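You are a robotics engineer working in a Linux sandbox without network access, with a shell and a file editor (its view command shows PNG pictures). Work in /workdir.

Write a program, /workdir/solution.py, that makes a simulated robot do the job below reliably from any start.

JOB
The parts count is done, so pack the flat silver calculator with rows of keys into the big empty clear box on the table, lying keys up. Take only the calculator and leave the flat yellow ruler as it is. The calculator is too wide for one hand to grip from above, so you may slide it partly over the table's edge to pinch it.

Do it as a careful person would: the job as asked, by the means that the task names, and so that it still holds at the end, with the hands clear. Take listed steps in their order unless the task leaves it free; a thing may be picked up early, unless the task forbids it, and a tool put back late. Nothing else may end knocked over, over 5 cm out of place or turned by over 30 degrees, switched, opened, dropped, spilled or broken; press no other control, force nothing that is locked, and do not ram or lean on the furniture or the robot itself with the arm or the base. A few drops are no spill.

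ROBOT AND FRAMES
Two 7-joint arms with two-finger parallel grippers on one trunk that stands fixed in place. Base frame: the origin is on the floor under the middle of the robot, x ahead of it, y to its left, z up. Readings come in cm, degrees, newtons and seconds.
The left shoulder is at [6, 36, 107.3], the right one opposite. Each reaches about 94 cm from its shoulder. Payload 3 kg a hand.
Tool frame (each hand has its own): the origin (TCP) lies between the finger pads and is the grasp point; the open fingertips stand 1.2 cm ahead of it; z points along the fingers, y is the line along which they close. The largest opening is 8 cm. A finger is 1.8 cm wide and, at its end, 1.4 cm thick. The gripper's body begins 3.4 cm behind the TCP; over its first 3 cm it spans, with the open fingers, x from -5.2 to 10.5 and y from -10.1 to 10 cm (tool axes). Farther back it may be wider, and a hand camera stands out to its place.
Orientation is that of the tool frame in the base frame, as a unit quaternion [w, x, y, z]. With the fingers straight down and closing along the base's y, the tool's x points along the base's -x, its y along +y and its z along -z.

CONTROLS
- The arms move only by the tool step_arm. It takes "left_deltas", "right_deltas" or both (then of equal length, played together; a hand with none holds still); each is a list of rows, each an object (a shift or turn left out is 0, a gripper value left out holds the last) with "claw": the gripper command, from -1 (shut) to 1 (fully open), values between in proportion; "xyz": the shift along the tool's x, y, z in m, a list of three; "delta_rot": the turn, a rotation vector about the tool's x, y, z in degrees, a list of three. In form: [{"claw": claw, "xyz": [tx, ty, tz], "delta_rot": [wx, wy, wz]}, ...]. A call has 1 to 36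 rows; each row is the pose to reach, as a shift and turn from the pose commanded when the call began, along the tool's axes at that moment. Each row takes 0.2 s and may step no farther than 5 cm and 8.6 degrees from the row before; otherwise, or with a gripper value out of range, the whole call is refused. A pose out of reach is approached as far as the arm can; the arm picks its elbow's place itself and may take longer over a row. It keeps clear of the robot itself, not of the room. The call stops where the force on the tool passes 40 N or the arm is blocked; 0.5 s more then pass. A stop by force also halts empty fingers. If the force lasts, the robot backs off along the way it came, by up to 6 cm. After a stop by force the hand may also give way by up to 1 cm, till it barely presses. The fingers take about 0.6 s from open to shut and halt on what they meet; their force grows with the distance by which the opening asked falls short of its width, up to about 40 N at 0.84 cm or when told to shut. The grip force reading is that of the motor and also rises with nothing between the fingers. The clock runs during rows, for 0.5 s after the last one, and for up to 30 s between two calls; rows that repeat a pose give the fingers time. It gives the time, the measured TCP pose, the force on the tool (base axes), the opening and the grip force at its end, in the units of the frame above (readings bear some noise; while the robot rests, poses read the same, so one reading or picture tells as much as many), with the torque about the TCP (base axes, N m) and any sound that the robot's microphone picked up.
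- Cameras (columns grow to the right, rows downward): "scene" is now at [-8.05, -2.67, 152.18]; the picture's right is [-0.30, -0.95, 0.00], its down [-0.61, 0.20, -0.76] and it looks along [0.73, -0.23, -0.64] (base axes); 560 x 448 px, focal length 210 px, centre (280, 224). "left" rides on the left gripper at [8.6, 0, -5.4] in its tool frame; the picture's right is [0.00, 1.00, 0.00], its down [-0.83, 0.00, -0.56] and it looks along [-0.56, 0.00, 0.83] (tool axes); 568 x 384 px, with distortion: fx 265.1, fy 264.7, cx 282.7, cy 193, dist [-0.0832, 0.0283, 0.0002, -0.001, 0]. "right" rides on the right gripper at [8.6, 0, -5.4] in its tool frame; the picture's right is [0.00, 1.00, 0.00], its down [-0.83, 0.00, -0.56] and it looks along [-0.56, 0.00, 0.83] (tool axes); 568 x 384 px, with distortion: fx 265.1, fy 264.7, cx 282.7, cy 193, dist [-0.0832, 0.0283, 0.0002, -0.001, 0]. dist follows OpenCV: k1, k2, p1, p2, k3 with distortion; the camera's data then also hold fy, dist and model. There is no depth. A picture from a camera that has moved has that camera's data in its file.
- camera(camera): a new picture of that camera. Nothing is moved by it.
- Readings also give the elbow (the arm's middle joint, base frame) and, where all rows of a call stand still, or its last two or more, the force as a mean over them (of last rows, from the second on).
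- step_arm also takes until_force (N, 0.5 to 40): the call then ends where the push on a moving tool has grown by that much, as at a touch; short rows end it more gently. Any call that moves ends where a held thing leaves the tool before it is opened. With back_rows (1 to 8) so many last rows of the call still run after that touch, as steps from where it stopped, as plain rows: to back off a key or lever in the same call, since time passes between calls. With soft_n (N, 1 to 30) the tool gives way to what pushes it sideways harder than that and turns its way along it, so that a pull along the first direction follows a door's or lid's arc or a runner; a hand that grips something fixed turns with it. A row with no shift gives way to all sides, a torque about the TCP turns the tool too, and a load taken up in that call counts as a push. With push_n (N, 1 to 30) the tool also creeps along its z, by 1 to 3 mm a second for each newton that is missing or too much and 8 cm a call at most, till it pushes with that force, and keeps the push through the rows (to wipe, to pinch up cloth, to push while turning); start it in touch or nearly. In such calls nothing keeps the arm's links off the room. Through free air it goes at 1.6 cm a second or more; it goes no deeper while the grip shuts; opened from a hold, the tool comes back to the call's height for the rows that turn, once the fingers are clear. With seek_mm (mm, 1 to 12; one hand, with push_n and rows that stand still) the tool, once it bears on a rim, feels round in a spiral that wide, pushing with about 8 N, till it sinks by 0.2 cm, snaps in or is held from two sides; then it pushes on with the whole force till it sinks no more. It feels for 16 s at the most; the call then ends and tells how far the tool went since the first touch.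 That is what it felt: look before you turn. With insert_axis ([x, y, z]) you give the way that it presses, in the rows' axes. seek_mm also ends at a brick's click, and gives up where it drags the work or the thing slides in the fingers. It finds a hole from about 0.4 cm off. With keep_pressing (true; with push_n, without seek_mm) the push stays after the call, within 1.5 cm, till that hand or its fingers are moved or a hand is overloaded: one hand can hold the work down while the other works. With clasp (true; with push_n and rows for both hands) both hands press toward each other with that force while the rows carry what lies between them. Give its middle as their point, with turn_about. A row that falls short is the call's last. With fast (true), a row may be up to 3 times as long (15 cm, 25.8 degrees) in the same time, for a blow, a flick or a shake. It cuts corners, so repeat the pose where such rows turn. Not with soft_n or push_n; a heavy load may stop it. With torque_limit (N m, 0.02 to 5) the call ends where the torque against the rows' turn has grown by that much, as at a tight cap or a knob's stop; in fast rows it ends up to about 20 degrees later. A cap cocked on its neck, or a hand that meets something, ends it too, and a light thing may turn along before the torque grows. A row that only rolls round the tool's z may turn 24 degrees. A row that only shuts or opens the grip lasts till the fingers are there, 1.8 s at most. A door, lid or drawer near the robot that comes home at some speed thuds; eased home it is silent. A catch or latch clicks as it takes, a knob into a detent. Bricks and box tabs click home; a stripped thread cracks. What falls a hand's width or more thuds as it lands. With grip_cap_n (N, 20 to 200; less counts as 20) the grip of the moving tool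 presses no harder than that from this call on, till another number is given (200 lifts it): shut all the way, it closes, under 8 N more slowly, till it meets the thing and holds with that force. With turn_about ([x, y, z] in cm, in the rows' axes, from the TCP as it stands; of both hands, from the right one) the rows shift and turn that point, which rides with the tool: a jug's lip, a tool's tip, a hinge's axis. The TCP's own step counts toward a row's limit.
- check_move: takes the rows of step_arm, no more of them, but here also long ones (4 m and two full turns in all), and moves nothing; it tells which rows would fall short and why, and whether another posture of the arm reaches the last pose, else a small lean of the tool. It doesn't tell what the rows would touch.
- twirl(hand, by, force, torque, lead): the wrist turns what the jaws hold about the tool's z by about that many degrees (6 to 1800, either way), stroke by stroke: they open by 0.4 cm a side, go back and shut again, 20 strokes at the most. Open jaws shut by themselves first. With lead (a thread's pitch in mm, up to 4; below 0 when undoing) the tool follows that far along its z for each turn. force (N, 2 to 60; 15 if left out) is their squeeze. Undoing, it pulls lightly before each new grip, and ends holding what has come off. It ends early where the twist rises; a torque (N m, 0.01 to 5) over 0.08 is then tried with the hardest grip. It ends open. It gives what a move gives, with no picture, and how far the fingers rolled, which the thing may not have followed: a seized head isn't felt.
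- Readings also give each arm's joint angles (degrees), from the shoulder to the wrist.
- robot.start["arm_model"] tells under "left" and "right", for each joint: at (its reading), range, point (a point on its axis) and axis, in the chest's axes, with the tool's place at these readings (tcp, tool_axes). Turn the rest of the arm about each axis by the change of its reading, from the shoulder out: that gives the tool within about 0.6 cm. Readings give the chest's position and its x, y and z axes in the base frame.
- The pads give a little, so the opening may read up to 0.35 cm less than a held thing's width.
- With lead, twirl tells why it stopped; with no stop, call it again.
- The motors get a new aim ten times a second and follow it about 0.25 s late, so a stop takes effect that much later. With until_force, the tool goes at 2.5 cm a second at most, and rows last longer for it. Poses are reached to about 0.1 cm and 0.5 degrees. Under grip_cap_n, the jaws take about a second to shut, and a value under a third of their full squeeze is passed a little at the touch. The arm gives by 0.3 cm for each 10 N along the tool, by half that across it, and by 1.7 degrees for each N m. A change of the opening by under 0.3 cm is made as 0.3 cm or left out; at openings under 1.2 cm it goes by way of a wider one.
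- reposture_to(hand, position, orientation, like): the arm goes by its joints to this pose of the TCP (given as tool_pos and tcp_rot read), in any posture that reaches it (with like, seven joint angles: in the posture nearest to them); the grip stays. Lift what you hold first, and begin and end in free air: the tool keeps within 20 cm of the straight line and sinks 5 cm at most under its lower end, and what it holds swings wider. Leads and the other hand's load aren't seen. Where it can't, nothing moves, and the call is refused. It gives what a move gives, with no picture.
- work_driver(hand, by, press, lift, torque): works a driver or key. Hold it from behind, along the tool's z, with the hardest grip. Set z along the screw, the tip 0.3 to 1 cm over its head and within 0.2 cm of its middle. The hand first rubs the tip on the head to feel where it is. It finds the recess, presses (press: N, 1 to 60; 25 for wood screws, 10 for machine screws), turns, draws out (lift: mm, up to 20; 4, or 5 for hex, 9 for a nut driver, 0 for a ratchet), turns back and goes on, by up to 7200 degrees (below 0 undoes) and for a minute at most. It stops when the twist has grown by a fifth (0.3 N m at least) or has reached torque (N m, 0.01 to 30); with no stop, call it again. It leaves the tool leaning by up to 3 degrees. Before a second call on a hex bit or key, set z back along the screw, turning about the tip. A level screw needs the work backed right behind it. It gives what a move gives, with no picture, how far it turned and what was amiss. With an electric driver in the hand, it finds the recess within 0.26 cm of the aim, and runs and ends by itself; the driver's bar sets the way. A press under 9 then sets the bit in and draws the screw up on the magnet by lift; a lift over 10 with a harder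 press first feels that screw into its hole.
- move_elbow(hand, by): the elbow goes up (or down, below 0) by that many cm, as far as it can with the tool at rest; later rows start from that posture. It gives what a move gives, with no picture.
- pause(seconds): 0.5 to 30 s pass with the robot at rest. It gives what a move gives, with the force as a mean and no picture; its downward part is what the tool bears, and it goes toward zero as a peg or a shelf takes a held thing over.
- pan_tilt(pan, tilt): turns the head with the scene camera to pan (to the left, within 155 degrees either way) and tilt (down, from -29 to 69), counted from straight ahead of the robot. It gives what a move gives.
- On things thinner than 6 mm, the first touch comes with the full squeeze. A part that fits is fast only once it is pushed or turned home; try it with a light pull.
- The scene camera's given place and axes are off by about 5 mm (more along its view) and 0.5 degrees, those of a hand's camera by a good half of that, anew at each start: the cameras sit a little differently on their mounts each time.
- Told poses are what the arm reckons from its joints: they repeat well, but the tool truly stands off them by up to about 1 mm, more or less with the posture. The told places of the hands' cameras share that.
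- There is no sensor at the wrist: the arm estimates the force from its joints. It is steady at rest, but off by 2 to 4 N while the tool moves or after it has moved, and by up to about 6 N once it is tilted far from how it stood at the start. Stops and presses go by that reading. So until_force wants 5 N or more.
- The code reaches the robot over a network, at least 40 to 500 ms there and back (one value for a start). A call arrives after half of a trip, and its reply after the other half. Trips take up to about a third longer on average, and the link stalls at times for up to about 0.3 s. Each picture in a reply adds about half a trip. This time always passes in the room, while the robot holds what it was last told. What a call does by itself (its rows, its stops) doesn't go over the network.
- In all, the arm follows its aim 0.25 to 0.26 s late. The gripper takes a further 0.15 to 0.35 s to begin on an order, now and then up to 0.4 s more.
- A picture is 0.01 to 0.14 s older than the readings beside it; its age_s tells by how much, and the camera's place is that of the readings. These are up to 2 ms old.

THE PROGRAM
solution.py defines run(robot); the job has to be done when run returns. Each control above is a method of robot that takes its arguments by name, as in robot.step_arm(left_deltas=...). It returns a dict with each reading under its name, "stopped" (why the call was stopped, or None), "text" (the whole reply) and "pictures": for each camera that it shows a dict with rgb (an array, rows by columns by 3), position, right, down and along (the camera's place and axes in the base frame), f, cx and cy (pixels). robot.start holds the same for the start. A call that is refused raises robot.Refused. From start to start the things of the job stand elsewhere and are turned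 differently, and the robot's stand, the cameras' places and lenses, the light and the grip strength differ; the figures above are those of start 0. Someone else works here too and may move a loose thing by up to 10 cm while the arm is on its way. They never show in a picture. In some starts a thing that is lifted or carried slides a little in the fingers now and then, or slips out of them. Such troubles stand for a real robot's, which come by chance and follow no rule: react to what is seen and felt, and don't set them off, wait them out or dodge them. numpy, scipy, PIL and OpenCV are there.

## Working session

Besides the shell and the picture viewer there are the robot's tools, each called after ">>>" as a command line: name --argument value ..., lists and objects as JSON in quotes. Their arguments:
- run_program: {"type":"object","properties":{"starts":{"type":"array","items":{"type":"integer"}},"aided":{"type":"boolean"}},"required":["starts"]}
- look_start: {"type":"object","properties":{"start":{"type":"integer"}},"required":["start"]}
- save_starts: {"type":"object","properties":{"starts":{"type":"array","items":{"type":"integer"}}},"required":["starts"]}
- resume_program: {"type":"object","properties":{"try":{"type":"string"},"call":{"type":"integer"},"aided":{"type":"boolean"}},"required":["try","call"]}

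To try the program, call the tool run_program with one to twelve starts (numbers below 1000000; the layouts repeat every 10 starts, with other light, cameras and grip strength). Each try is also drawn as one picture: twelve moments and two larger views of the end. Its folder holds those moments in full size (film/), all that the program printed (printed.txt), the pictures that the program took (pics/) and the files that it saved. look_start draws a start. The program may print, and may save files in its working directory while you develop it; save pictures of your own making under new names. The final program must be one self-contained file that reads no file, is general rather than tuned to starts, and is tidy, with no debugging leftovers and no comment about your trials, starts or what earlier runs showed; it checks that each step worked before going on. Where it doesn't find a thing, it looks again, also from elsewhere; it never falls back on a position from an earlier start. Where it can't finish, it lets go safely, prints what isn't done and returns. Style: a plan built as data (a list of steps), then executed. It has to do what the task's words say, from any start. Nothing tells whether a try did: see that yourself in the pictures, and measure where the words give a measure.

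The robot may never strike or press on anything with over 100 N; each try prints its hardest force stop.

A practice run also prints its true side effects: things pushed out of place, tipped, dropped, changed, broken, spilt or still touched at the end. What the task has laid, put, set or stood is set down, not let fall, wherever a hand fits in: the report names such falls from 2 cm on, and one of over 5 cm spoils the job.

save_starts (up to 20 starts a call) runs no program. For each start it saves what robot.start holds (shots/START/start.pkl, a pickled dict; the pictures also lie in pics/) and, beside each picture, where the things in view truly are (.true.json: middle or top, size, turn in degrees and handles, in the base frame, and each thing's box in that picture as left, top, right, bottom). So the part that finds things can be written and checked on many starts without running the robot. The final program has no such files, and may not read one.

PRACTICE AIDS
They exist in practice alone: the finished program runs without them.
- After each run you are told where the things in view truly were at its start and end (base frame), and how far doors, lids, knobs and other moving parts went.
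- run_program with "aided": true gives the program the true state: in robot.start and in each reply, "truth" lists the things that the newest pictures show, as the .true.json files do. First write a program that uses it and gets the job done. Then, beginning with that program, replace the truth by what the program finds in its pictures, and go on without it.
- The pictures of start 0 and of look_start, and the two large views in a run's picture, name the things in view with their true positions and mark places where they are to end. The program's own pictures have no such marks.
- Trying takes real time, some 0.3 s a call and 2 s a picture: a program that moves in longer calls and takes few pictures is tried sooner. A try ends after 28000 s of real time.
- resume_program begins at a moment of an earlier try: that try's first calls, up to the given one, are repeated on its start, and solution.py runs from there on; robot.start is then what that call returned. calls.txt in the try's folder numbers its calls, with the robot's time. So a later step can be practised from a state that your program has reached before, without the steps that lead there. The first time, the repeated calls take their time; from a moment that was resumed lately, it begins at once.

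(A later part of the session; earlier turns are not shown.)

```bash
cd /workdir/dev; cat p1_vision.py
```

```text
# ------------------------------------------------------------------ vision

class Shot:
    """A picture that can be read at points of the room; the hand's own fingers are masked."""

    def __init__(self, picture, opening=None):
        self.rgb = picture["rgb"].astype(np.float32)
        self.eye = np.asarray(picture["position"], float)
        self.axes = np.array([picture[name] for name in ("right", "down", "along")], float).T
        self.focal = np.array([picture["f"], picture.get("fy", picture["f"])])
        self.centre = np.array([picture["cx"], picture["cy"]])
        self.lens = picture.get("dist", np.zeros(5))
        self.clear = np.ones(self.rgb.shape[:2], np.float32)
        if opening is not None:
            self._mask_fingers(opening / 2)

    def _mask_fingers(self, gap):
        profile = [(-0.25, TIP + 0.3), (1.8, TIP + 0.3), (3.0, -2.0), (3.0, -PALM), (-0.25, -PALM)]
        for sign in (1, -1):
            corners = np.array([(x, sign * (gap + y), z) for x in (-1.3, 1.3) for y, z in profile])
            pixels = self._pixels((corners - HAND_CAMERA_AT) @ HAND_CAMERA_AXES)
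            cv2.fillConvexPoly(self.clear, cv2.convexHull(pixels.astype(np.int32)), 0.0)

    def _pixels(self, rays):
        depth = np.maximum(rays[..., 2], 1e-3)
        x, y = rays[..., 0] / depth, rays[..., 1] / depth
        r2 = np.minimum(x * x + y * y, 4.0)
        k1, k2, p1, p2, k3 = self.lens
        gain = 1 + r2 * (k1 + r2 * (k2 + r2 * k3))
        bent = np.stack([x * gain + 2 * p1 * x * y + p2 * (r2 + 2 * x * x),
                         y * gain + 2 * p2 * x * y + p1 * (r2 + 2 * y * y)], axis=-1)
        return np.clip(bent * self.focal + self.centre, -1e4, 1e4).astype(np.float32)

    def read(self, points):
        """Colours at a two-dimensional array of points, and which of them are in view."""
        pixels = self._pixels((points - self.eye) @ self.axes)
        colours = cv2.remap(self.rgb, pixels, None, cv2.INTER_LINEAR)
        return colours, cv2.remap(self.clear, pixels, None, cv2.INTER_LINEAR) > 0.99


def grid(place, radius, z, cell):
    """A square of points at height z; its rows run along the place's x axis, its columns along y."""
    ticks = np.arange(-radius, radius + cell / 2, cell)
    x, y = np.meshgrid(ticks, ticks, indexing="ij")
    return place.point(np.stack([x, y, np.full_like(x, z)], axis=-1))


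def fall(profile, step):
    """How steeply the brightness drops along each profile."""
    return -gaussian_filter1d(profile.mean(axis=2), 0.12 / step, axis=1, order=1) / step


def change(profile, step):
    """How steeply the colour changes along each profile."""
    return np.linalg.norm(gaussian_filter1d(profile, 0.15 / step, axis=1, order=1), axis=2) / step


def ridge(profile, step):
    """How far each sample stands out as a narrow bright line."""
    return -gaussian_filter1d(profile.mean(axis=2), 0.3 / step, axis=1, order=2) / step ** 2


def fit_outline(shot, outline, guess, response, spans, step=0.04):
    """Move an outline, given as a function of three numbers, onto the picture's edges.

    Returns the numbers and, for each point of the outline, whether it was in
    view and whether it lies on an edge.
    """
    guess = np.array(guess, float)
    for span in spans:
        points, normals = outline(*guess)
        offsets = np.arange(-span - 0.6, span + 0.6, step)
        colours, visible = shot.read(points[:, None] + offsets[:, None] * normals[:, None])
        near = np.abs(offsets) <= span
        strength = response(colours, step)[:, near]
        seen = visible.all(axis=1)
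        if seen.sum() < 12:
            return guess, seen, np.zeros_like(seen)
        shift, peak = offsets[near][strength.argmax(axis=1)], strength.max(axis=1)
        trust = seen * np.clip(peak / max(np.median(peak[seen]), 1e-6), 0, 1) ** 2
        slopes = np.stack([((outline(*(guess + 0.01 * way))[0] - points) * normals).sum(axis=1) / 0.01
                           for way in np.eye(3)], axis=1).clip(-3, 3)
        move = np.zeros(3)
        for scale in (span, span / 2, 0.2, 0.15):
            weight = trust / (1 + ((shift - slopes @ move) / scale) ** 2) ** 2
            normal = slopes.T @ (weight[:, None] * slopes) + np.diag([0.05, 0.05, 0.001])
            move = np.linalg.solve(normal, slopes.T @ (weight * shift))
        guess += move
    return guess, seen, (trust > 0.1) & (np.abs(shift - slopes @ move) < 0.25)


def calculator_face(cell, border):
    """A drawing of the calculator from above, its display toward the last rows."""
    fine = 0.05
    along, across = np.meshgrid(*[np.arange(-n * cell / 2, n * cell / 2 - fine / 2, fine) + fine / 2
                                  for n in (2 * round((size / 2 + border) / cell) + 1
                                            for size in (LENGTH, WIDTH))], indexing="ij")
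    patches = [(0, 0, LENGTH, WIDTH, (185, 185, 188)), (4.3, 0, 2.0, 7.7, (160, 175, 150)),
               (6.33, -2.25, 0.75, 3.4, (40, 35, 40))]
    colours = {(0, 0): (160, 55, 45), (4, 2): (60, 95, 165)}
    patches += [(1.18 - 1.7 * row, 3.25 - 2.17 * column, 1.25, 1.65,
                 colours.get((row, column), (200, 200, 203))) for row in range(5) for column in range(4)]
    face = np.full(along.shape + (3,), 65, np.float32)
    for x, y, length, width, colour in patches:
        face[(np.abs(along - x) < length / 2) & (np.abs(across - y) < width / 2)] = colour
    return cv2.resize(face, None, fx=fine / cell, fy=fine / cell, interpolation=cv2.INTER_AREA)


def fit_calculator(shot, guess, table_z, spans=(0.9, 0.5, 0.3)):
    """Refine the calculator's place by its silhouette; None if the picture doesn't bear it out."""
    sides, ways = rectangle((LENGTH / 2, WIDTH / 2), corner=1.2)

    def outline(x, y, heading):
        points, normals = Place(x, y, heading).point(sides), ways @ spin(UP, heading).T
        side_shows = ((shot.eye - points) * normals).sum(axis=1) > 0
        points[:, 2] = table_z + np.where(side_shows, 0.25, THICK - 0.35)
        return points, normals

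    found, seen, good = fit_outline(shot, outline, (guess.x, guess.y, guess.heading), fall, spans)
    on_ends, on_sides = (good[ways[:, axis] != 0].sum() for axis in (0, 1))
    if on_ends < 5 or on_sides < 14 or good.sum() < 0.45 * seen.sum():
        return None
    return Place(*found)


def find_calculator(shot, around, radius, table_z, cell=0.25):
    """Search for the calculator's face; the heading found points to its display."""
    framed, inner = calculator_face(cell, 0.75), calculator_face(cell, -0.5)
    inset = (np.array(framed.shape[:2]) - inner.shape[:2]) // 2
    best, guess = 0.0, None
    for heading in range(0, 180, 5):
        points = grid(Place(around.x, around.y, heading), radius + 8, table_z + THICK - 0.2, cell)
        view, _ = shot.read(points)
        for half_turn, order in ((0, 1), (180, -1)):
            whole, face = (cv2.matchTemplate(view, np.ascontiguousarray(part[::order, ::order]),
                                             cv2.TM_CCOEFF_NORMED) for part in (framed, inner))
            face = face[inset[0]:-inset[0], inset[1]:-inset[1]]
            score = 0.25 * whole + 0.75 * np.minimum(whole, face)
            row, column = np.unravel_index(score.argmax(), score.shape)
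            if score[row, column] > best:
                middle = points[row + framed.shape[0] // 2, column + framed.shape[1] // 2]
                best, guess = score[row, column], Place(middle[0], middle[1], heading + half_turn)
    DEBUG['calc'] = best
    return fit_calculator(shot, guess, table_z) if best > 0.55 else None


def fit_box(shot, guess, table_z, spans=(1.0, 0.6, 0.4)):
    """Refine the box's place by its rim; None if the picture doesn't bear it out."""
    sides, ways = rectangle(BOX_LIP, corner=1.8)
    sides[:, 2] = table_z + BOX_RIM - 0.1

    def outline(x, y, heading):
        return Place(x, y, heading).point(sides), ways @ spin(UP, heading).T

    found, seen, good = fit_outline(shot, outline, (guess.x, guess.y, guess.heading), ridge, spans)
    on_ends, on_sides = (good[ways[:, axis] != 0].sum() for axis in (0, 1))
    DEBUG['boxfit'] = (on_ends, on_sides, seen.sum())
    if on_ends < 8 or on_sides < 20 or good.sum() < 0.55 * seen.sum():
        return None
    return Place(*found)


def find_box(shot, around, radius, table_z, cell=0.25):
    """Search for four thin bright lines that have the size of the box's rim."""
    half = np.round((BOX_LIP) / cell).astype(int)
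    best, guess = 0.0, None
    for heading in range(0, 180, 3):
        points = grid(Place(around.x, around.y, heading), radius + 13, table_z + BOX_RIM - 0.1, cell)
        view, visible = shot.read(points)
        light = cv2.GaussianBlur(np.log(view.mean(axis=2) + 10), (0, 0), 0.8)
        sides = []
        for axis in (0, 1):
            beside = np.maximum(np.roll(light, 4, axis), np.roll(light, -4, axis))
            line = np.clip((light - beside) / 0.1, 0, 1) * visible
            wide, long = [3, 3], [1, 1]
            wide[axis], long[axis] = 1, 2 * (half[1 - axis] - 5) + 1
            line = cv2.blur(cv2.dilate(line, np.ones(wide[::-1], np.uint8)), tuple(long))
            sides += [np.roll(line, sign * half[axis], axis) for sign in (1, -1)]
        score = (0.75 * np.mean(sides, axis=0) + 0.25 * np.min(sides, axis=0))
        score = score[half[0]:-half[0], half[0]:-half[0]]
        row, column = np.unravel_index(score.argmax(), score.shape)
        if score[row, column] > best:
            middle = points[row + half[0], column + half[0]]
            best, guess = score[row, column], Place(middle[0], middle[1], heading)
    DEBUG['box'] = best
    return fit_box(shot, guess, table_z) if best > 0.55 else None


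def table_colour(shot, calculator, table_z):
    """The colour of the bare top: the darker part of what lies round the calculator."""
    colours, visible = shot.read(grid(calculator, 16, table_z, 0.5))
    colours = colours[visible]
    light = colours.mean(axis=1)
    return np.median(colours[light <= np.percentile(light, 45)], axis=0)


def looks_bare(colours, colour):
    ratio = np.log((cv2.blur(colours, (3, 3)) + 8) / (colour + 8))
    light = ratio.mean(axis=2)
    return (np.abs(light) < 0.42) & (np.abs(ratio - light[..., None]).max(axis=2) < 0.12)


def fit_table(shot, guess, table_z, spans=(1.0, 0.6, 0.4)):
    """Refine the table's corner by its two edges; None if the picture doesn't bear it out."""
    along = np.arange(2.0, 60.0, 0.5)[:, None]
    edges = np.vstack([along * [1, 0, 0], along * [0, 1, 0]]) + table_z * UP
    ways = np.repeat([[0.0, -1, 0], [-1, 0, 0]], len(along), axis=0)

    def outline(x, y, heading):
        return Place(x, y, heading).point(edges), ways @ spin(UP, heading).T

    found, seen, good = fit_outline(shot, outline, (guess.x, guess.y, guess.heading), change, spans)
    seen, good = seen.reshape(2, -1).sum(axis=1), good.reshape(2, -1).sum(axis=1)
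    DEBUG['tablefit'] = good, seen
    return Place(*found) if (good >= np.maximum(25, 0.5 * seen)).all() else None


def find_table(shot, calculator, table_z, cell=0.5):
    """The corner nearest the robot: the top fills the first quadrant of the frame found."""
    colour = table_colour(shot, calculator, table_z)
    radius, ahead = 50, 15
    behind = int((radius - ahead - 1) / cell)
    best, guess = 0.0, None
    for heading in np.arange(-80.0, -9.0, 1.0):
        middle = Place(calculator.x, calculator.y, heading).point((ahead, ahead, 0))
        points = grid(Place(middle[0], middle[1], heading), radius, table_z, cell)
        view, visible = shot.read(points)
        bare, light = looks_bare(view, colour), np.log(view + 10)
        lengths = []
        for axis in (0, 1):
            step = np.linalg.norm(np.roll(light, 1, axis) - np.roll(light, -1, axis), axis=2)
            edge = np.clip((step - 0.1) / 0.4, 0, 1) * (0.4 + 0.6 * np.roll(bare, -2, axis))
            edge *= np.roll(visible, 2, axis) & np.roll(visible, -2, axis) & ~np.roll(bare, 2, axis)
            lengths.append(np.flip(np.flip(edge, 1 - axis).cumsum(axis=1 - axis), 1 - axis))
        score = np.sqrt(lengths).sum(axis=0)[:behind, :behind]
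        row, column = np.unravel_index(score.argmax(), score.shape)
        if score[row, column] > best:
            best, guess = score[row, column], Place(*points[row, column, :2], heading)
    return fit_table(shot, guess, table_z) if guess else None


def find_clutter(shot, calculator, box, table, table_z, cell=0.5):
    """Where other things lie on the table, and where they would be at the height of the hand's body."""
    points = grid(calculator, 38, table_z, cell)
    view, visible = shot.read(points)
    colour = table_colour(shot, calculator, table_z)
    taken = ~looks_bare(view, colour) & (view.mean(axis=2) > colour.mean()) & visible
    taken = cv2.morphologyEx(taken.astype(np.uint8), cv2.MORPH_OPEN, np.ones((3, 3), np.uint8)) > 0
    points = points[taken & (table.depth(points) > 1.0)]

    def on_ray(height):
        return points + (shot.eye - points) * height / (shot.eye[2] - table_z)

    for place, half, top in ((calculator, (LENGTH / 2, WIDTH / 2), THICK), (box, BOX_OUTER, BOX_RIM)):
        for height in (0, top / 2, top):
            points = points[(np.abs(place.local(on_ray(height))[:, :2]) > np.add(half, 1.0)).any(axis=1)]
    low = np.vstack([on_ray(3.0), box.point(rectangle(BOX_OUTER)[0])])
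    return low[:, :2], on_ray(7.0)[:, :2]
```

```bash
cd /workdir/dev; cat p2_arm.py
```

```text
# -------------------------------------------------------------------- arms

class Trouble(Exception):
    """A step did not come out as it should."""


class Chain:
    """An arm's kinematics, to tell ahead which postures do the job."""
    STRETCHED = 30.0  # the elbow's reading at full reach

    def __init__(self, start, hand):
        model = start["arm_model"][hand]
        chest = frame(start["chest position"], np.array(start["chest axes"]).T)
        self.rest = np.array(model["at"], float)
        self.low, self.high = np.array(model["range"], float).T
        self.low[3] = self.STRETCHED
        self.points = carried(chest, model["point"])
        self.axes = np.array(model["axis"]) @ chest[:3, :3].T
        self.axes /= np.linalg.norm(self.axes, axis=1, keepdims=True)
        self.tool = chest @ frame(model["tcp"], Rotation.from_matrix(np.array(model["tool_axes"]).T).as_matrix())

    def forward(self, joints):
        pose, points, axes = np.eye(4), [], []
        for point, axis, angle in zip(self.points, self.axes, joints - self.rest):
            points.append(carried(pose, point))
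            axes.append(pose[:3, :3] @ axis)
            turn = spin(axis, angle)
            pose = pose @ frame(point - turn @ point, turn)
        return pose @ self.tool, np.array(points), np.array(axes)

    def solve(self, pose, joints, rounds=30):
        """Joint angles for a pose, near the given ones and eased off their limits; or None."""
        for count in range(rounds):
            now, points, axes = self.forward(joints)
            error = np.concatenate([(pose - now)[:3, 3] / 30, np.radians(rotvec(pose[:3, :3] @ now[:3, :3].T))])
            easing = count < rounds // 3
            if not easing and np.linalg.norm(error) < 2e-3:
                return joints if points[3, 2] > self.points[0, 2] - 5 else None
            slopes = np.vstack([np.cross(axes, now[:3, 3] - points).T / 30, axes.T])
            inverse = slopes.T @ np.linalg.inv(slopes @ slopes.T + 1e-3 * np.eye(6))
            move = inverse @ error
            if easing:
                push = np.exp((self.low - joints) / 20) - np.exp((joints - self.high) / 20)
                move += (np.eye(7) - inverse @ slopes) @ push * 0.5
            joints = np.clip(joints + np.degrees(move) / max(1, np.abs(move).max() / 0.5), self.low, self.high)
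        return None

    def room(self, joints):
        """The least angle that any joint has left."""
        return min((joints - self.low).min(), (self.high - joints).min())

    def postures(self, pose):
        """Elbow-up postures for a pose, with the wrist turned in different ways."""
        found = []
        for roll, twist in product((-130, 50), (-100, 0, 100)):
            joints = self.solve(pose, np.array([0, 40, 0, 110, twist, 60, roll], float), rounds=45)
            if joints is not None and all(np.abs(joints - other)[4:].max() > 50 for other in found):
                found.append(joints)
        return found

    def trace(self, joints, poses):
        """The least room at the joints along a way that begins in this posture; negative if it fails."""
        least = self.room(joints)
        for pose in subdivide([self.forward(joints)[0], *poses], 10, 20):
            joints = self.solve(pose, joints, rounds=15)
            if joints is None:
                return -1.0
            least = min(least, self.room(joints))
        return least


class Rig:
    """The robot's controls, with its latest readings."""

    def __init__(self, robot):
        self.robot, self.state = robot, dict(robot.start)
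        self.arms = {hand: Arm(self, hand) for hand in SIDE}

    def call(self, control, **arguments):
        try:
            reply = getattr(self.robot, control)(**arguments)
        except self.robot.Refused as refusal:
            raise Trouble(f"{control} was refused: {refusal}") from refusal
        self.state.update(reply)
        return reply


class Arm:
    def __init__(self, rig, hand):
        self.rig, self.hand = rig, hand
        self.chain = Chain(rig.state, hand)

    def reading(self, name):
        return np.array(self.rig.state[f"{self.hand}_{name}"], float)

    @property
    def pose(self):
        return frame(self.reading("tool_pos"), Rotation.from_quat(np.roll(self.reading("tcp_rot"), -1)).as_matrix())

    def look(self):
        picture = self.rig.call("camera", camera=self.hand)["pictures"][self.hand]
        return Shot(picture, float(self.reading("opening")))

    def rows(self, path, openings=None):
        back = np.linalg.inv(self.pose)
        rows = [{"xyz": (step[:3, 3] / 100).tolist(), "delta_rot": rotvec(step[:3, :3]).tolist()}
                for step in (back @ pose for pose in path)]
        if openings is not None:
            for row, opening in zip(rows, np.broadcast_to(openings, len(rows))):
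                row["claw"] = float(np.clip(opening / 4 - 1, -1, 1))
        return rows

    def play(self, path, openings=None, **options):
        """Run one call of rows; tells why it was stopped, or None."""
        return self.rig.call("step_arm", **{f"{self.hand}_deltas": self.rows(path, openings)}, **options)["stopped"]

    def move(self, *poses, opening=None, cm=4.0, degrees=7.0, within=1.5, **options):
        """Go through poses; a stop or a pose not reached is trouble."""
        path = subdivide([self.pose, *poses], cm, degrees)
        count = min(36, int(170 / degrees))
        for first in range(0, len(path), count):
            stopped = self.play(path[first:first + count], opening, **options)
            if stopped:
                raise Trouble(f"the {self.hand} arm was stopped: {stopped}")
        distance, angle = apart(self.pose, poses[-1])
        if distance > within or angle > 4 * within:
            raise Trouble(f"the {self.hand} arm fell {distance:.1f} cm and {angle:.0f} degrees short")

    def touch(self, pose, force=6.0):
        """Creep toward a pose; tells whether something was met."""
        return bool(self.play(subdivide([self.pose, pose], 0.3, 2)[:36], until_force=force))

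    def set_jaws(self, opening, rows=4):
        self.play([self.pose] * rows, opening)

    def swing(self, pose, joints=None):
        """Go to a pose by the joints, through free air, into the given or else the handiest posture."""
        now = self.reading("joint angles")
        if joints is None:
            options = self.chain.postures(pose)
            if not options:
                raise Trouble(f"the {self.hand} arm can't reach {pose[:3, 3].round()}")
            joints = max(options, key=lambda q: min(self.chain.room(q), 25) - 0.03 * np.abs(q - now).sum())
        reply = self.rig.call("reposture_to", hand=self.hand, position=pose[:3, 3].tolist(), like=joints.tolist(),
                              orientation=np.roll(Rotation.from_matrix(pose[:3, :3]).as_quat(), 1).tolist())
        if reply["stopped"]:
            raise Trouble(f"the {self.hand} arm was stopped: {reply['stopped']}")

    def rise(self, z):
        if self.pose[2, 3] < z - 1:
            self.move(raised(self.pose, z - self.pose[2, 3]), within=8)

    def park(self):
        home = fingers_down((42, 48 * SIDE[self.hand], 108), 0)
        if max(apart(self.pose, home)) > 3:
            self.swing(home)
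```

```bash
cd /workdir/dev; cat p3_plan.py
```

```text
# ---------------------------------------------------------------- planning
#
# The calculator's own frame has its origin in the middle, x along its length
# away from the pinching hand and z out of the keys. A grip is the tool's pose
# in that frame. Ways into the box are first laid out in the box's frame, with
# x toward its far wall and z counted from the table.

def nominal_grip(roll, skew):
    """A pinch on the middle of the near end; roll (1 or -1) tells which finger is on top."""
    along, over = unit(roll * skew), roll * UP
    return frame((BITE - LENGTH / 2, 0, 0), np.column_stack([np.cross(over, along), over, along]))


def leaning(foot, z, tilt):
    """The calculator's pose with its far lower edge at (foot, 0, z) and its near end raised."""
    return frame((foot, 0, z), spin(ACROSS, tilt)) @ frame((-LENGTH / 2, 0, THICK / 2))


def hand_clearance(tool, opening, points):
    """The least distance from the hand's body and fingers to the points."""
    gap = opening / 2
    blocks = [((-5.2, -10.1, -14), (5.2, 10.1, -PALM)), ((0, -4, -14), (10.5, 4, -PALM))]
    blocks += [((-1, gap, -PALM), (1, gap + thick, end)) for thick, end in ((1.5, TIP), (2.0, -0.6), (2.6, -1.4))]
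    local = carried(np.linalg.inv(tool), points)
    local[:, 1] = np.abs(local[:, 1])
    low, high = np.array(blocks).transpose(1, 0, 2)[:, :, None]
    outside = np.maximum(low - local, local - high)
    return (np.linalg.norm(np.maximum(outside, 0), axis=2) + np.minimum(outside.max(axis=2), 0)).min()


RIM_POINTS = np.vstack([rectangle(half)[0] for half in (BOX_INNER, BOX_OUTER)]) + BOX_RIM * UP


def cradle(grip, foot, tilt, pitch, under, opening):
    """The tool pose whose lower finger reaches by `under` past the leaning calculator's near edge."""
    edge = carried(leaning(foot, BOX_FLOOR, tilt), (-LENGTH / 2, grip[1, 3], -THICK / 2))
    axes = spin(ACROSS, pitch) @ grip[:3, :3]
    along, over = spin(ACROSS, pitch) @ (1, 0, 0), spin(ACROSS, pitch) @ UP
    return frame(edge + under * along + opening / 2 * over - TIP * axes[:, 2], axes)


@dataclass
class Lowering:
    """How the calculator goes into the box, as tool poses in the box's frame."""
    hover: np.ndarray
    stand: np.ndarray
    poses: list
    openings: list
    away: np.ndarray
    drop: float  # of the calculator's middle, once its near edge leaves the finger


def plan_lowering(grip, pitch, margin=0.55):
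    """Stand the far edge on the floor, then let the near edge down as far as the rim allows.

    The hand's body stays above and outside the near wall while the lower finger
    dips in behind the calculator and finally draws back from under it.
    """
    reach_under = carried(grip, (0, 0, TIP))[0] + LENGTH / 2
    rest_under = min(1.2, reach_under)

    def clear(pose, opening):
        return hand_clearance(pose, opening, RIM_POINTS) >= margin

    for end_tilt, near in product(np.arange(10.0, 36.0, 1.5), np.arange(-9.0, -3.5, 0.25)):
        foot = near + LENGTH * np.cos(np.radians(end_tilt))
        resting = cradle(grip, foot, end_tilt, pitch, 0.9, CRADLE_OPENING)
        free = frame(-1.1 * (spin(ACROSS, pitch) @ UP) * [1, 0, 0.6]) @ resting
        if foot > BOX_INNER[0] - 2.5 or not (clear(resting, CRADLE_OPENING) and clear(free, CRADLE_OPENING)):
            continue
        for tilt in np.arange(46.0, 63.0, 2.0):
            stand = leaning(foot, BOX_FLOOR, tilt) @ grip
            openings = [2.4, 3.5, 4.7, 5.9] + [CRADLE_OPENING] * 19
            poses = [cradle(grip, foot, tilt, tilt, reach_under, opening) for opening in openings[:5]]
            poses += [cradle(grip, foot, tilt, tilt + 6 * share, reach_under + share * (rest_under - reach_under),
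                             CRADLE_OPENING) for share in (0.33, 0.67, 1)]
            poses += [cradle(grip, foot, tilt + share * (end_tilt - tilt), tilt + 6 + share * (pitch - tilt - 6),
                             rest_under + share * (0.9 - rest_under), CRADLE_OPENING)
                      for share in np.linspace(0, 1, 12)[1:]]
            poses += [between(resting, free, share) for share in (0.25, 0.5, 0.75, 1)]
            if clear(raised(stand, -0.4), THICK) and all(map(clear, poses, openings)):
                return Lowering(raised(stand, BOX_RIM + 2.5), stand, poses, openings, free @ frame((0, 0, -7)),
                                LENGTH / 2 * np.sin(np.radians(end_tilt - 3)))
    return None


def edge_place(table, edge, along):
    """Where the calculator overhangs the table's right (0) or left (1) edge, heading inward."""
    local = (along, LENGTH / 2 - OVERHANG, 0) if edge == 0 else (LENGTH / 2 - OVERHANG, along, 0)
    return Place(*table.point(local)[:2], table.heading + (90 if edge == 0 else 0))


def press_pose(calculator, table_z):
    """Both fingertips on top of the calculator, across its far end."""
    return fingers_down(calculator.point((PRESS_AT, 0, table_z + THICK + TIP)), calculator.heading)


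def slide_places(first, last, detour, early_turn, count=16):
    """The calculator's places on a curved slide; early_turn tells how much of the turn comes first."""
    ends = np.array([[first.x, first.y], [last.x, last.y]])
    places = []
    for share in np.linspace(0, 1, count + 1):
        x, y = ends[0] + share * (ends[1] - ends[0]) + 4 * share * (1 - share) * np.asarray(detour)
        turned = np.interp(share, (0, 0.5, 1), (0, early_turn, 1))
        places.append(Place(x, y, first.heading + turned * wrap(last.heading - first.heading)))
    return places


class SlidePlanner:
    """Rates slides by their length, by the table left under the calculator and by the room to other things."""
    BODY = rectangle((LENGTH / 2, WIDTH / 2), corner=0.3, step=1.5)[0]
    HAND = np.vstack([rectangle((4.5, 10.2), step=1.5)[0] + (PRESS_AT + 0.5, 0, 0),
                      rectangle((3.0, 2.5), step=1.5)[0] + (PRESS_AT - 7.5, 0, 0)])
    FINGERS = np.array([(PRESS_AT, WIDTH / 2, 0), (PRESS_AT, -WIDTH / 2, 0)])

    def __init__(self, table, low, tall):
        self.table = table
        self.low, self.tall = (cKDTree(np.vstack([points, [(1e3, 1e3)]])) for points in (low, tall))

    def cost(self, places):
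        def swept(points):
            return np.array([place.point(points) for place in places])

        def room(tree, points):
            return tree.query(swept(points)[..., :2], distance_upper_bound=4)[0].min(axis=1)

        lacks = [(room(self.low, self.BODY), 2.0), (room(self.tall, self.HAND), 2.5),
                 (self.table.depth(swept(self.FINGERS)).min(axis=1), 2.0),
                 (self.table.depth(swept([(0, 0, 0)]))[:, 0], LENGTH / 2 - OVERHANG - 0.1)]
        risk = sum(np.maximum(wanted - found, 0) ** 2 for found, wanted in lacks)
        way = sum(a.distance(b) + abs(b.heading - a.heading) / 12 for a, b in zip(places, places[1:]))
        return 0.25 * way + 4 * risk.max() + 12 * risk.mean()

    def options(self, calculator, goal):
        """The best slide for each end of the calculator that may be pressed, the cheaper first."""
        detours = [(0, 0, 0)] + [self.table.point(way) - self.table.point((0, 0, 0))
                                 for way in ((3, 0, 0), (0, 3, 0), (-3, 0, 0), (3, 3, 0), (6, 0, 0), (0, 6, 0))]
        found = []
        for half_turn in (0, 180):
            first = Place(calculator.x, calculator.y, calculator.heading + half_turn)
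            if abs(wrap(goal.heading - first.heading)) < 140:
                slides = [slide_places(first, goal, detour[:2], early)
                          for detour, early in product(detours, (0.15, 0.5, 0.85))]
                found.append(min(((self.cost(slide), slide) for slide in slides), key=lambda rated: rated[0]))
        return sorted(found, key=lambda rated: rated[0])


def approach_poses(pinch, table_z):
    """From free air beside the table down to the level of the calculator, short of its end."""
    ready = pinch @ frame((0, 0, -7))
    return [raised(ready, table_z + 24 - ready[2, 3]), ready]


def lift_poses(calculator, grip, table_z, tilt=50):
    """Off the table, tilted up about the far edge till the hand's body is over the top, then up."""
    stages = [(1.5, 0), (1.8, tilt / 3), (2.1, 2 * tilt / 3), (2.5, tilt), (9.0, tilt)]
    return [calculator.frame(table_z) @ leaning(LENGTH / 2, z, angle) @ grip for z, angle in stages]


@dataclass
class Method:
    """Which hand pinches how, at which place on the table's edge, and from which end it enters the box."""
    hand: str
    grip: np.ndarray
    pitch: float
    goal: Place
    box_heading: float
    posture: np.ndarray
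    cost: float


def choose_method(arms, calculator, box, table, planner, table_z):
    """The cheapest way that one arm can follow from the pinch to the release; None if there is none."""
    goals = []
    for edge in (0, 1):
        rated = [(planner.options(calculator, goal)[0][0], along, goal)
                 for along in (10, 13, 16, 19, 22, 26) for goal in [edge_place(table, edge, along)]]
        goals += [(cost, goal) for cost, _, goal in sorted(rated)[:2]]
    best = None
    for (skew, pitch), roll in product(((0, 66), (0, 58), (12, 62), (24, 62), (24, 54)), (1, -1)):
        grip = nominal_grip(roll, skew)
        lowering = plan_lowering(grip, pitch)
        base_cost = skew / 3 + 8 * lowering.drop
        for (hand, arm), half_turn in product(arms.items(), (0, 180)):
            heading = wrap(box.heading + half_turn)
            if abs(heading) > 125 or (best and base_cost + min(cost for cost, _ in goals) > best.cost):
                continue
            inside = [Place(box.x, box.y, heading).frame(table_z) @ pose
                      for pose in (lowering.hover, lowering.stand, lowering.poses[-1], lowering.away)]
            if not arm.chain.postures(inside[2]):
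                continue
            for slide_cost, goal in goals:
                cost = base_cost + slide_cost + abs(heading - goal.heading) / 30
                if best and cost > best.cost:
                    continue
                pinch = goal.frame(table_z + THICK / 2) @ grip
                above, ready = approach_poses(pinch, table_z)
                way = [ready, pinch, *lift_poses(goal, grip, table_z), *inside]
                for posture in arm.chain.postures(above):
                    room = arm.chain.trace(posture, way)
                    total = cost + max(22 - room, 0) ** 2 / 16
                    if room > 2 and (best is None or total < best.cost):
                        best = Method(hand, grip, pitch, goal, heading, posture, total)
    return best
```

```bash
cd /workdir/dev; cat p4_job.py dbg.py e4.py tp.py common.py
```

```text
# --------------------------------------------------------------------- job

class Job:
    def __init__(self, robot):
        self.rig = Rig(robot)
        self.table_z = TABLE_Z
        self.arm = self.rig.arms["right"]

    def survey(self):
        self.rig.arms["left"].park()
        self.arm.swing(camera_pose((63, 3, 128), (66, 3, 75), 0))
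        shot = self.arm.look()
        self.calculator = find_calculator(shot, Place(66, 3, 0), 30, self.table_z)
        self.box = find_box(shot, Place(78, -3, 0), 24, self.table_z)
        self.table = find_table(shot, self.calculator, self.table_z)
        self.planner = SlidePlanner(self.table, *find_clutter(shot, self.calculator, self.box, self.table, self.table_z))
        LOG(self, 'survey', self.calculator, self.box, self.table)

    def choose(self):
        self.method = choose_method(self.rig.arms, self.calculator, self.box, self.table, self.planner, self.table_z)
        LOG(self, 'method', self.method)
        for hand, arm in self.rig.arms.items():
            if hand != self.method.hand:
                arm.park()
        self.arm = self.rig.arms[self.method.hand]

    def slide(self):
        arm = self.arm
        _, places = self.planner.options(self.calculator, self.method.goal)[0]
        press = press_pose(places[0], self.table_z)
        way = [press_pose(place, self.table_z) for place in places]
        above = raised(press, 20)
        arm.swing(above, max(arm.chain.postures(above), key=lambda q: arm.chain.trace(q, way)))
        arm.move(raised(press, 8), opening=PRESS_OPENING)
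        LOG(self, 'hover', fit_calculator(arm.look(), places[0], self.table_z))
        arm.move(raised(press, 1.5))
        arm.touch(raised(press, -1.2))
        self.table_z = arm.pose[2, 3] - TIP - THICK
        LOG(self, 'touch', self.table_z, fit_calculator(arm.look(), places[0], self.table_z))
        way = [press_pose(place, self.table_z) for place in places]
        arm.play([way[0]] * 3, push_n=PRESS_FORCE)
        arm.move(*way[1:], cm=0.8, degrees=3.5, push_n=PRESS_FORCE)
        arm.move(raised(way[-1], 1.5), cm=0.5)
        arm.move(raised(way[-1], 20) @ frame((4, 0, 0)))
        self.calculator = fit_calculator(arm.look(), places[-1], self.table_z)
        LOG(self, 'slid', self.calculator, places[-1])

    def pinch(self):
        arm = self.arm
        pinch = self.calculator.frame(self.table_z + THICK / 2) @ self.method.grip
        above, ready = approach_poses(pinch, self.table_z)
        arm.swing(above, self.method.posture)
        arm.move(ready, opening=6)
        arm.move(ready)
        arm.look()
        arm.move(pinch, cm=1.5)
        arm.look()
        arm.set_jaws(0, 6)
        arm.look()
        self.grip = self.method.grip
        LOG(self, 'pinched')

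    def carry(self):
        arm = self.arm
        self.lowering = plan_lowering(self.grip, self.method.pitch)
        self.box = self.box.facing(self.method.box_heading)
        lift = lift_poses(self.calculator, self.grip, self.table_z)
        arm.move(*lift, cm=1.5, degrees=4)
        arm.look()
        LOG(self, 'lifted')
        arm.move(self.box.frame(self.table_z) @ self.lowering.hover, cm=2, degrees=5)
        LOG(self, 'hover', fit_box(arm.look(), self.box, self.table_z))

    def place(self):
        arm, low, base = self.arm, self.lowering, self.box.frame(self.table_z)
        arm.move(base @ raised(low.stand, 1.5), cm=1)
        met = arm.touch(base @ raised(low.stand, -0.4), 5)
        LOG(self, 'stood', met, arm.pose[2, 3] - (base @ low.stand)[2, 3])
        arm.look()
        for a, b in ((0, 5), (5, 8), (8, 13), (13, 19), (19, 21), (21, 23)):
            stopped = arm.play([base @ pose for pose in low.poses[a:b]], low.openings[a:b])
            LOG(self, 'lower', b, stopped)
            arm.look()
        arm.move(base @ low.away, cm=1.5)
        LOG(self, 'away')
        arm.rise(100)
        arm.look()


def run(robot):
    job = Job(robot)
    for step in (job.survey, job.choose, job.slide, job.pinch, job.carry, job.place):
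        step()

DEBUG = {}
np.set_printoptions(linewidth=250, precision=2, suppress=True)
def LOG(job, *what):
    import re
    arm = job.arm; st = job.rig.state
    line = f"[{st['time_s']}] " + ' '.join(str(w) for w in what)
    line = re.sub(r'np\.float64\(([^)]*)\)', r'\1', line); line = re.sub(r'(\d\.\d\d)\d+', r'\1', line); line = re.sub(r'\s+', ' ', line)
    line += f"\n      {arm.hand} p={arm.pose[:3,3]} q={arm.reading('joint angles').round().astype(int)} F={arm.reading('wrist_force')} open={arm.reading('opening')}"
    if 'truth' in job.rig.robot.start:
        T = {t['name']: t for t in job.rig.robot.camera(camera=arm.hand).get('truth', [])}
        c = T.get('calculator'); b = T.get('clear box')
        if c: line += f"\n      TRUE calc {c['centre']} yaw+90={c['yaw']+90} tilt={c['tilt']} z={c['foot_top_z']} in tool={carried(np.linalg.inv(arm.pose), c['centre'])}"
        if b: line += f" box {b['top']} {b['yaw']}"
    with open('log.txt', 'a') as f: f.write(line + '\n')
def run(robot):
    rig=Rig(robot); arm=rig.arms['left']; base=Place(72.1,-3.7,-104).frame(75); back=np.linalg.inv(base)
    grip=nominal_grip(1,0)
    def show(tag):
        T={t['name']:t for t in robot.camera(camera='left')['truth']}; c=T['calculator']
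        m=carried(back,c['centre']); a=np.radians(c['tilt']); tool=back@arm.pose
        foot=m[0]+7.25*np.cos(a)-np.sin(a); tip=carried(tool,(0,-arm.reading('opening')/2,TIP))
        e=np.array([foot-14.5*np.cos(a),0,0.4+14.5*np.sin(a)])
        with open('log.txt','a') as f: print(tag,'tilt',c['tilt'],'foot %.1f'%foot,'tip',tip,'under %.1f'%((tip-e)@tool[:3,2]),'box',T['clear box']['top'][:2],file=f)
    foot=6.5; t0=48
    stand=leaning(foot,BOX_FLOOR,t0)@grip
    arm.move(base@raised(stand,1.5),cm=1); arm.touch(base@raised(stand,-0.6),5); show('stood')
    arm.play([arm.pose]*8,np.linspace(2.4,7,8)); show('open')
    t1=t0-10; end=ENDT
    for s0,s1 in zip(np.linspace(0,1,7),np.linspace(0,1,7)[1:]):
        arm.play([base@cradle(grip,foot,t1+s*(end-t1),t0+s*(PITCH-t0),2.4+min(1,2*s)*(UNDER-2.4),7) for s in np.linspace(s0,s1,3)[1:]]); show('low')
    for k in range(4):
        arm.move(base@frame((-0.4,0,0))@back@arm.pose,cm=0.2); show('back')
    arm.move(arm.pose@frame((0,0,-7)),cm=1); show('away')
import sys,time
from tv import *
exec(open('p2_arm.py').read()+open('p3_plan.py').read())
np.set_printoptions(linewidth=200,precision=1,suppress=True)
CORN={0:(49.7,7),1:(42.7,7),2:(39.2,10.5),3:(46.3,10.5),4:(46.3,17.6),5:(42.7,7),6:(49.7,14),7:(46.3,10.5),8:(46.3,3.5),9:(39.2,10.5)}
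class A: pass
if __name__=='__main__':
  for skew,pitch in((0,74),(0,66),(0,58),(12,62),(24,62),(24,54)):
    t0=time.time(); g=nominal_grip(1,skew); l=plan_lowering(g,pitch)
    c=l.stand@np.linalg.inv(g)
    print(skew,pitch,'drop %.2f'%l.drop,'foot',carried(c,(7.25,0,-1)),'tilt',rotvec(c[:3,:3]),'tip',carried(l.poses[-1],(0,-3.5,1.2)),'%.1fs'%(time.time()-t0))
  s=load(0); arms={}
  for h in SIDE: arms[h]=A(); arms[h].chain=Chain(s,h)
  for i in range(10):
    th=truth(i); t0=time.time()
    c=Place(*th['calculator']['centre'][:2],th['calculator']['yaw']+90); b=Place(*th['clear box']['top'][:2],th['clear box']['yaw']); tb=Place(*CORN[i],-45)
    br=Place(*th['hand brush']['centre'][:2],45).point(rectangle((14.2,1.8))[0])[:,:2] if 'hand brush' in th else np.zeros((0,2))
    pl=SlidePlanner(tb,np.vstack([br,b.point(rectangle(BOX_OUTER)[0])[:,:2]]),br)
    m=choose_method(arms,c,b,tb,pl,75)
    if m is None: print(i,None); continue
    o=pl.options(c,m.goal)[0]
    print(i,m.hand,'roll',m.grip[2,1],'skew %.0f'%np.degrees(np.arcsin(m.grip[1,2])),m.pitch,tb.local([m.goal.x,m.goal.y,0])[:2],m.box_heading,m.posture,'cost %.1f slide %.1f turn %.0f'%(m.cost,o[0],o[1][-1].heading-o[1][0].heading),'%.1fs'%(time.time()-t0))
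import pickle, json, numpy as np, cv2
def load(i): return pickle.load(open(f'/workdir/shots/{i}/start.pkl','rb'))
def truth(i):
    th={}
    for c in ['scene','left','right']:
        for t in json.load(open(f'/workdir/shots/{i}/pics/000_{c}.true.json'))['things']:
            th.setdefault(t['name'],t)
    return th
def project(p,P):
    d=np.asarray(P,float)-np.asarray(p['position'])
    z=d@np.asarray(p['along']); zz=np.maximum(z,1e-3)
    x=d@np.asarray(p['right'])/zz; y=d@np.asarray(p['down'])/zz
    r2=x*x+y*y
    if p.get('dist') is not None:
        k1,k2,p1,p2,k3=p['dist']
        g=1+k1*r2+k2*r2**2+k3*r2**3
        x,y=x*g+2*p1*x*y+p2*(r2+2*x*x), y*g+p1*(r2+2*y*y)+2*p2*x*y
    u=p['cx']+p['f']*x; v=p['cy']+p.get('fy',p['f'])*y
    bad=(z<1)|(r2>4)
    return np.stack([np.where(bad,-1e4,u),np.where(bad,-1e4,v)],-1)
def top(p,z,x0=30,x1=130,y0=-50,y1=55,res=0.25):
    xs=np.arange(x1,x0,-res); ys=np.arange(y1,y0,-res)
    X,Y=np.meshgrid(xs,ys,indexing='ij')
    uv=project(p,np.stack([X,Y,np.full_like(X,z)],-1)).astype(np.float32)
    return cv2.remap(p['rgb'],uv[...,0],uv[...,1],cv2.INTER_LINEAR)
def loadpic(f):
    p=json.load(open(f.replace('.png','.json'))); p['rgb']=cv2.imread(f)[:,:,::-1].copy()
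    for k in('position','right','down','along'): p[k]=np.array(p[k])
    return p
```

```bash
cd /workdir; cat runs/006_start2/calls.txt | cut -c1-150; tail -3 solution.py; ls runs/006_start2; cat shots/2/pics/000_scene.true.json | head -c 2500
```

```text
1 1.9 s reposture_to
2 5.7 s reposture_to
3 5.8 s camera
4 9.3 s camera
5 12.1 s camera
6 15.3 s reposture_to
7 18.1 s reposture_to
8 20.2 s step_arm
9 20.3 s camera
10 20.4 s camera
11 21.5 s step_arm
12 24.0 s step_arm
13 24.1 s camera
14 24.1 s camera
15 25.3 s step_arm
16 30.8 s step_arm
17 32.2 s step_arm
18 33.7 s step_arm
19 33.8 s camera
20 33.9 s camera
21 37.0 s reposture_to
22 39.5 s step_arm
23 40.2 s step_arm
24 40.3 s camera
25 41.9 s step_arm
26 41.9 s camera
27 44.3 s step_arm
28 44.4 s camera
29 44.5 s camera
30 48.7 s step_arm
31 48.8 s camera
32 48.8 s camera
33 55.4 s step_arm
34 55.5 s camera
35 55.6 s camera
36 57.7 s step_arm
37 59.8 s step_arm
38 59.9 s camera
39 60.0 s camera
40 61.6 s step_arm
41 61.6 s camera
42 61.7 s camera
43 62.9 s step_arm
44 62.9 s camera
45 63.0 s camera
46 64.6 s step_arm
47 64.7 s camera
48 64.7 s camera
49 66.5 s step_arm
50 66.6 s camera
51 66.7 s camera
52 67.7 s step_arm
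53 67.7 s camera
54 67.8 s camera
55 68.8 s step_arm
56 68.8 s camera
57 68.9 s camera
58 70.5 s step_arm
59 70.5 s camera
60 71.9 s step_arm
61 72.0 s camera
        arm.move(base@frame((-0.4,0,0))@back@arm.pose,cm=0.2); show('back')
    arm.move(arm.pose@frame((0,0,-7)),cm=1); show('away')
PITCH,UNDER,ENDT=74,1.7,17
calls.txt
film
film.png
log.txt
pics
printed.txt
solution.py
{"time_s": 0.0, "things": [{"name": "calculator", "centre": [49.6, 9.2, 76.0], "size": [10.0, 14.5, 2.0], "yaw": 51.0, "tilt": 0, "foot_top_z": [75.0, 77.0], "box": [246, 190, 284, 221]}, {"name": "clear box", "top": [72.1, -3.7, 75.4], "size": [23.4, 12.4], "yaw": 76.0}, {"name": "ruler", "centre": [118.3, 37.4, 75.1], "size": [31.2, 3.4, 0.3], "yaw": 159.0, "tilt": 0, "foot_top_z": [75.0, 75.3]}, {"name": "hand brush", "centre": [63.5, 28.5, 78.9], "size": [28.4, 3.6, 7.8], "yaw": 45.0, "tilt": 0, "foot_top_z": [75.0, 82.8], "handles": [[57.5, 22.5, 81.3]], "box": [206, 158, 244, 190]}, {"name": "finished cord lock", "centre": [82.6, -30.3, 76.0], "size": [1.9, 1.2, 2.4], "yaw": 114.0, "tilt": 90, "foot_top_z": [75.4, 76.6]}, {"name": "finished cord lock", "centre": [83.9, -27.3, 76.0], "size": [1.9, 1.2, 2.4], "yaw": 143.0, "tilt": 90, "foot_top_z": [75.4, 76.6]}, {"name": "kitchen scale", "centre": [86.8, 20.7, 75.9], "size": [17.0, 22.0, 1.8], "yaw": -45.0, "tilt": 0, "foot_top_z": [75.0, 76.8], "box": [225, 134, 272, 166]}, {"name": "big clear box", "centre": [72.1, -3.7, 77.7], "size": [25.0, 14.0, 5.5], "yaw": 76.0, "tilt": 0, "foot_top_z": [75.0, 80.5], "box": [266, 149, 323, 184]}, {"name": "kitchen scale tare button", "centre": [84.6, 10.7, 76.9], "handles": [[84.6, 10.7, 77.1]], "moves": "slides", "axis": [0.0, 0.0, -1.0], "now": -0.0, "shut_open": [0.0, 0.2]}, {"name": "cord lock button",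 "centre": [84.5, -32.2, 76.0], "moves": "slides", "axis": [-0.15, -0.99, 0.0], "now": -0.0, "shut_open": [0.0, 0.4]}, {"name": "finished cord lock", "centre": [84.4, -33.0, 76.0], "size": [1.9, 1.2, 2.4], "yaw": 171.0, "tilt": 90, "foot_top_z": [75.4, 76.6]}, {"name": "cord lock button", "centre": [85.8, -25.0, 76.0], "moves": "slides", "axis": [0.89, 0.45, 0.0], "now": -0.0, "shut_open": [0.0, 0.4]}, {"name": "finished cord lock", "centre": [86.0, -29.2, 76.0], "size": [1.9, 1.2, 2.4], "yaw": 120.0, "tilt": 90, "foot_top_z": [75.4, 76.6]}, {"name": "finished cord lock", "centre": [86.5, -24.6, 76.0], "size": [1.9, 1.2, 2.4], "yaw": -63.0, "tilt": 90, "foot_top_z": [75.4, 76.6]}, {"name": "finished cord lock", "centre": [88.4, -26.4, 76.0], "size": [1.9, 1.2, 2.4], "yaw": 131.0, "tilt": 90, "foot_top_z": [75.4, 76.6]}, {"name": "cord lock button", "centre": [89.0, -25.9, 76.0], "moves": "slides", "axis": [-0.75, -0.66, 0.0], "now": -0.0, "shut_open": [0.0, 0.4]}]}
```

>>> resume_program --try "runs/006_start2" --call 35 --aided true

```text
start 2: the program ran to its end; ended at 76 s after 27 calls; force stops 0; side effects: none; picture: runs/007_start2/film.png
truly, at the start (base frame, cm): calculator middle [49.6, 9.2, 76.0], turned 51.0 degrees; clear box top [72.1, -3.7, 75.4], turned 76.0 degrees; ruler middle [118.3, 37.4, 75.1], turned 159.0 degrees; hand brush middle [63.5, 28.5, 78.9], turned 45.0 degrees; finished cord lock middle [82.6, -30.3, 76.0], turned 114.0 degrees; finished cord lock middle [83.9, -27.3, 76.0], turned 143.0 degrees; kitchen scale middle [86.8, 20.7, 75.9], turned -45.0 degrees; big clear box middle [72.1, -3.7, 77.7], turned 76.0 degrees; kitchen scale tare button middle [84.6, 10.7, 76.9], slid to -0.0 (shut 0.0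, open 0.2); cord lock button middle [84.5, -32.2, 76.0], slid to -0.0 (shut 0.0, open 0.4); finished cord lock middle [84.4, -33.0, 76.0], turned 171.0 degrees; cord lock button middle [85.8, -25.0, 76.0], slid to -0.0 (shut 0.0, open 0.4); finished cord lock middle [86.0, -29.2, 76.0], turned 120.0 degrees; finished cord lock middle [86.5, -24.6, 76.0], turned -63.0 degrees; finished cord lock middle [88.4, -26.4, 76.0], turned 131.0 degrees; cord lock button middle [89.0, -25.9, 76.0], slid to -0.0 (shut 0.0, open 0.4)
truly, at the end (base frame, cm): calculator middle [70.9, -6.9, 76.4], turned -14.0 degrees; clear box top [72.1, -3.7, 75.4], turned 76.0 degrees; ruler middle [118.3, 37.4, 75.1], turned 159.0 degrees; big clear box middle [72.1, -3.7, 77.7], turned 76.0 degrees; kitchen scale tare button middle [84.6, 10.7, 76.9], slid to -0.0 (shut 0.0, open 0.2); kitchen scale middle [86.8, 20.7, 75.9], turned -45.0 degrees; hand brush middle [63.5, 28.5, 78.9], turned 45.0 degrees; green drinking bottle middle [106.1, 0.0, 84.9], turned -45.0 degrees; finished cord lock middle [86.5, -24.6, 76.0], turned -63.0 degrees; bottle cap middle [106.1, 0.0, 94.0], turned -45.0 degrees; finished cord lock middle [90.5, -23.9, 76.0], turned 57.0 degrees; finished cord lock middle [83.9, -27.3, 76.0], turned 143.0 degrees; finished cord lock middle [88.4, -26.4, 76.0], turned 131.0 degrees; finished cord lock middle [86.0, -29.2, 76.0], turned 120.0 degrees; finished cord lock middle [82.6, -30.3, 76.0], turned 114.0 degrees; finished cord lock middle [92.1, -27.6, 76.0], turned 108.0 degrees
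truly, parts that move: kitchen scale tare button slides from 0 (shut) to 2 (open) mm: -0 at the start, -0 to -0 on the way, -0 at the end; cord lock button slides from 0 (shut) to 4 (open) mm: -0 at the start, -0 to -0 on the way, -0 at the end
```

```bash
cd /workdir; cat runs/007_start2/log.txt
```

```text
stood tilt 45 foot 7.0 tip [-1.45  0.03  8.71] under 2.7 box [72.1, -3.7]
open tilt 31 foot 8.4 tip [-3.3   0.02  6.96] under 1.2 box [72.1, -3.7]
low tilt 2 foot 10.5 tip [-4.19  0.04  6.88] under -4.9 box [72.1, -3.7]
low tilt 0 foot 10.6 tip [-4.7  -0.02  6.2 ] under -5.3 box [72.1, -3.7]
low tilt 0 foot 10.6 tip [-5.58  0.01  5.63] under -5.4 box [72.1, -3.7]
low tilt 0 foot 10.6 tip [-6.08 -0.06  4.75] under -4.9 box [72.1, -3.7]
low tilt 0 foot 10.6 tip [-6.42  0.    3.86] under -4.1 box [72.1, -3.7]
low tilt 0 foot 10.6 tip [-7.02  0.05  3.1 ] under -3.5 box [72.1, -3.7]
back tilt 0 foot 10.6 tip [-7.32 -0.01  3.03] under -3.5 box [72.1, -3.7]
back tilt 0 foot 10.6 tip [-7.68 -0.02  3.06] under -3.6 box [72.1, -3.7]
back tilt 0 foot 10.6 tip [-8.04 -0.04  3.05] under -3.7 box [72.1, -3.7]
back tilt 0 foot 10.6 tip [-8.46 -0.03  3.04] under -3.8 box [72.1, -3.7]
away tilt 0 foot 10.6 tip [-10.45  -0.02   9.76] under -10.8 box [72.1, -3.7]
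```

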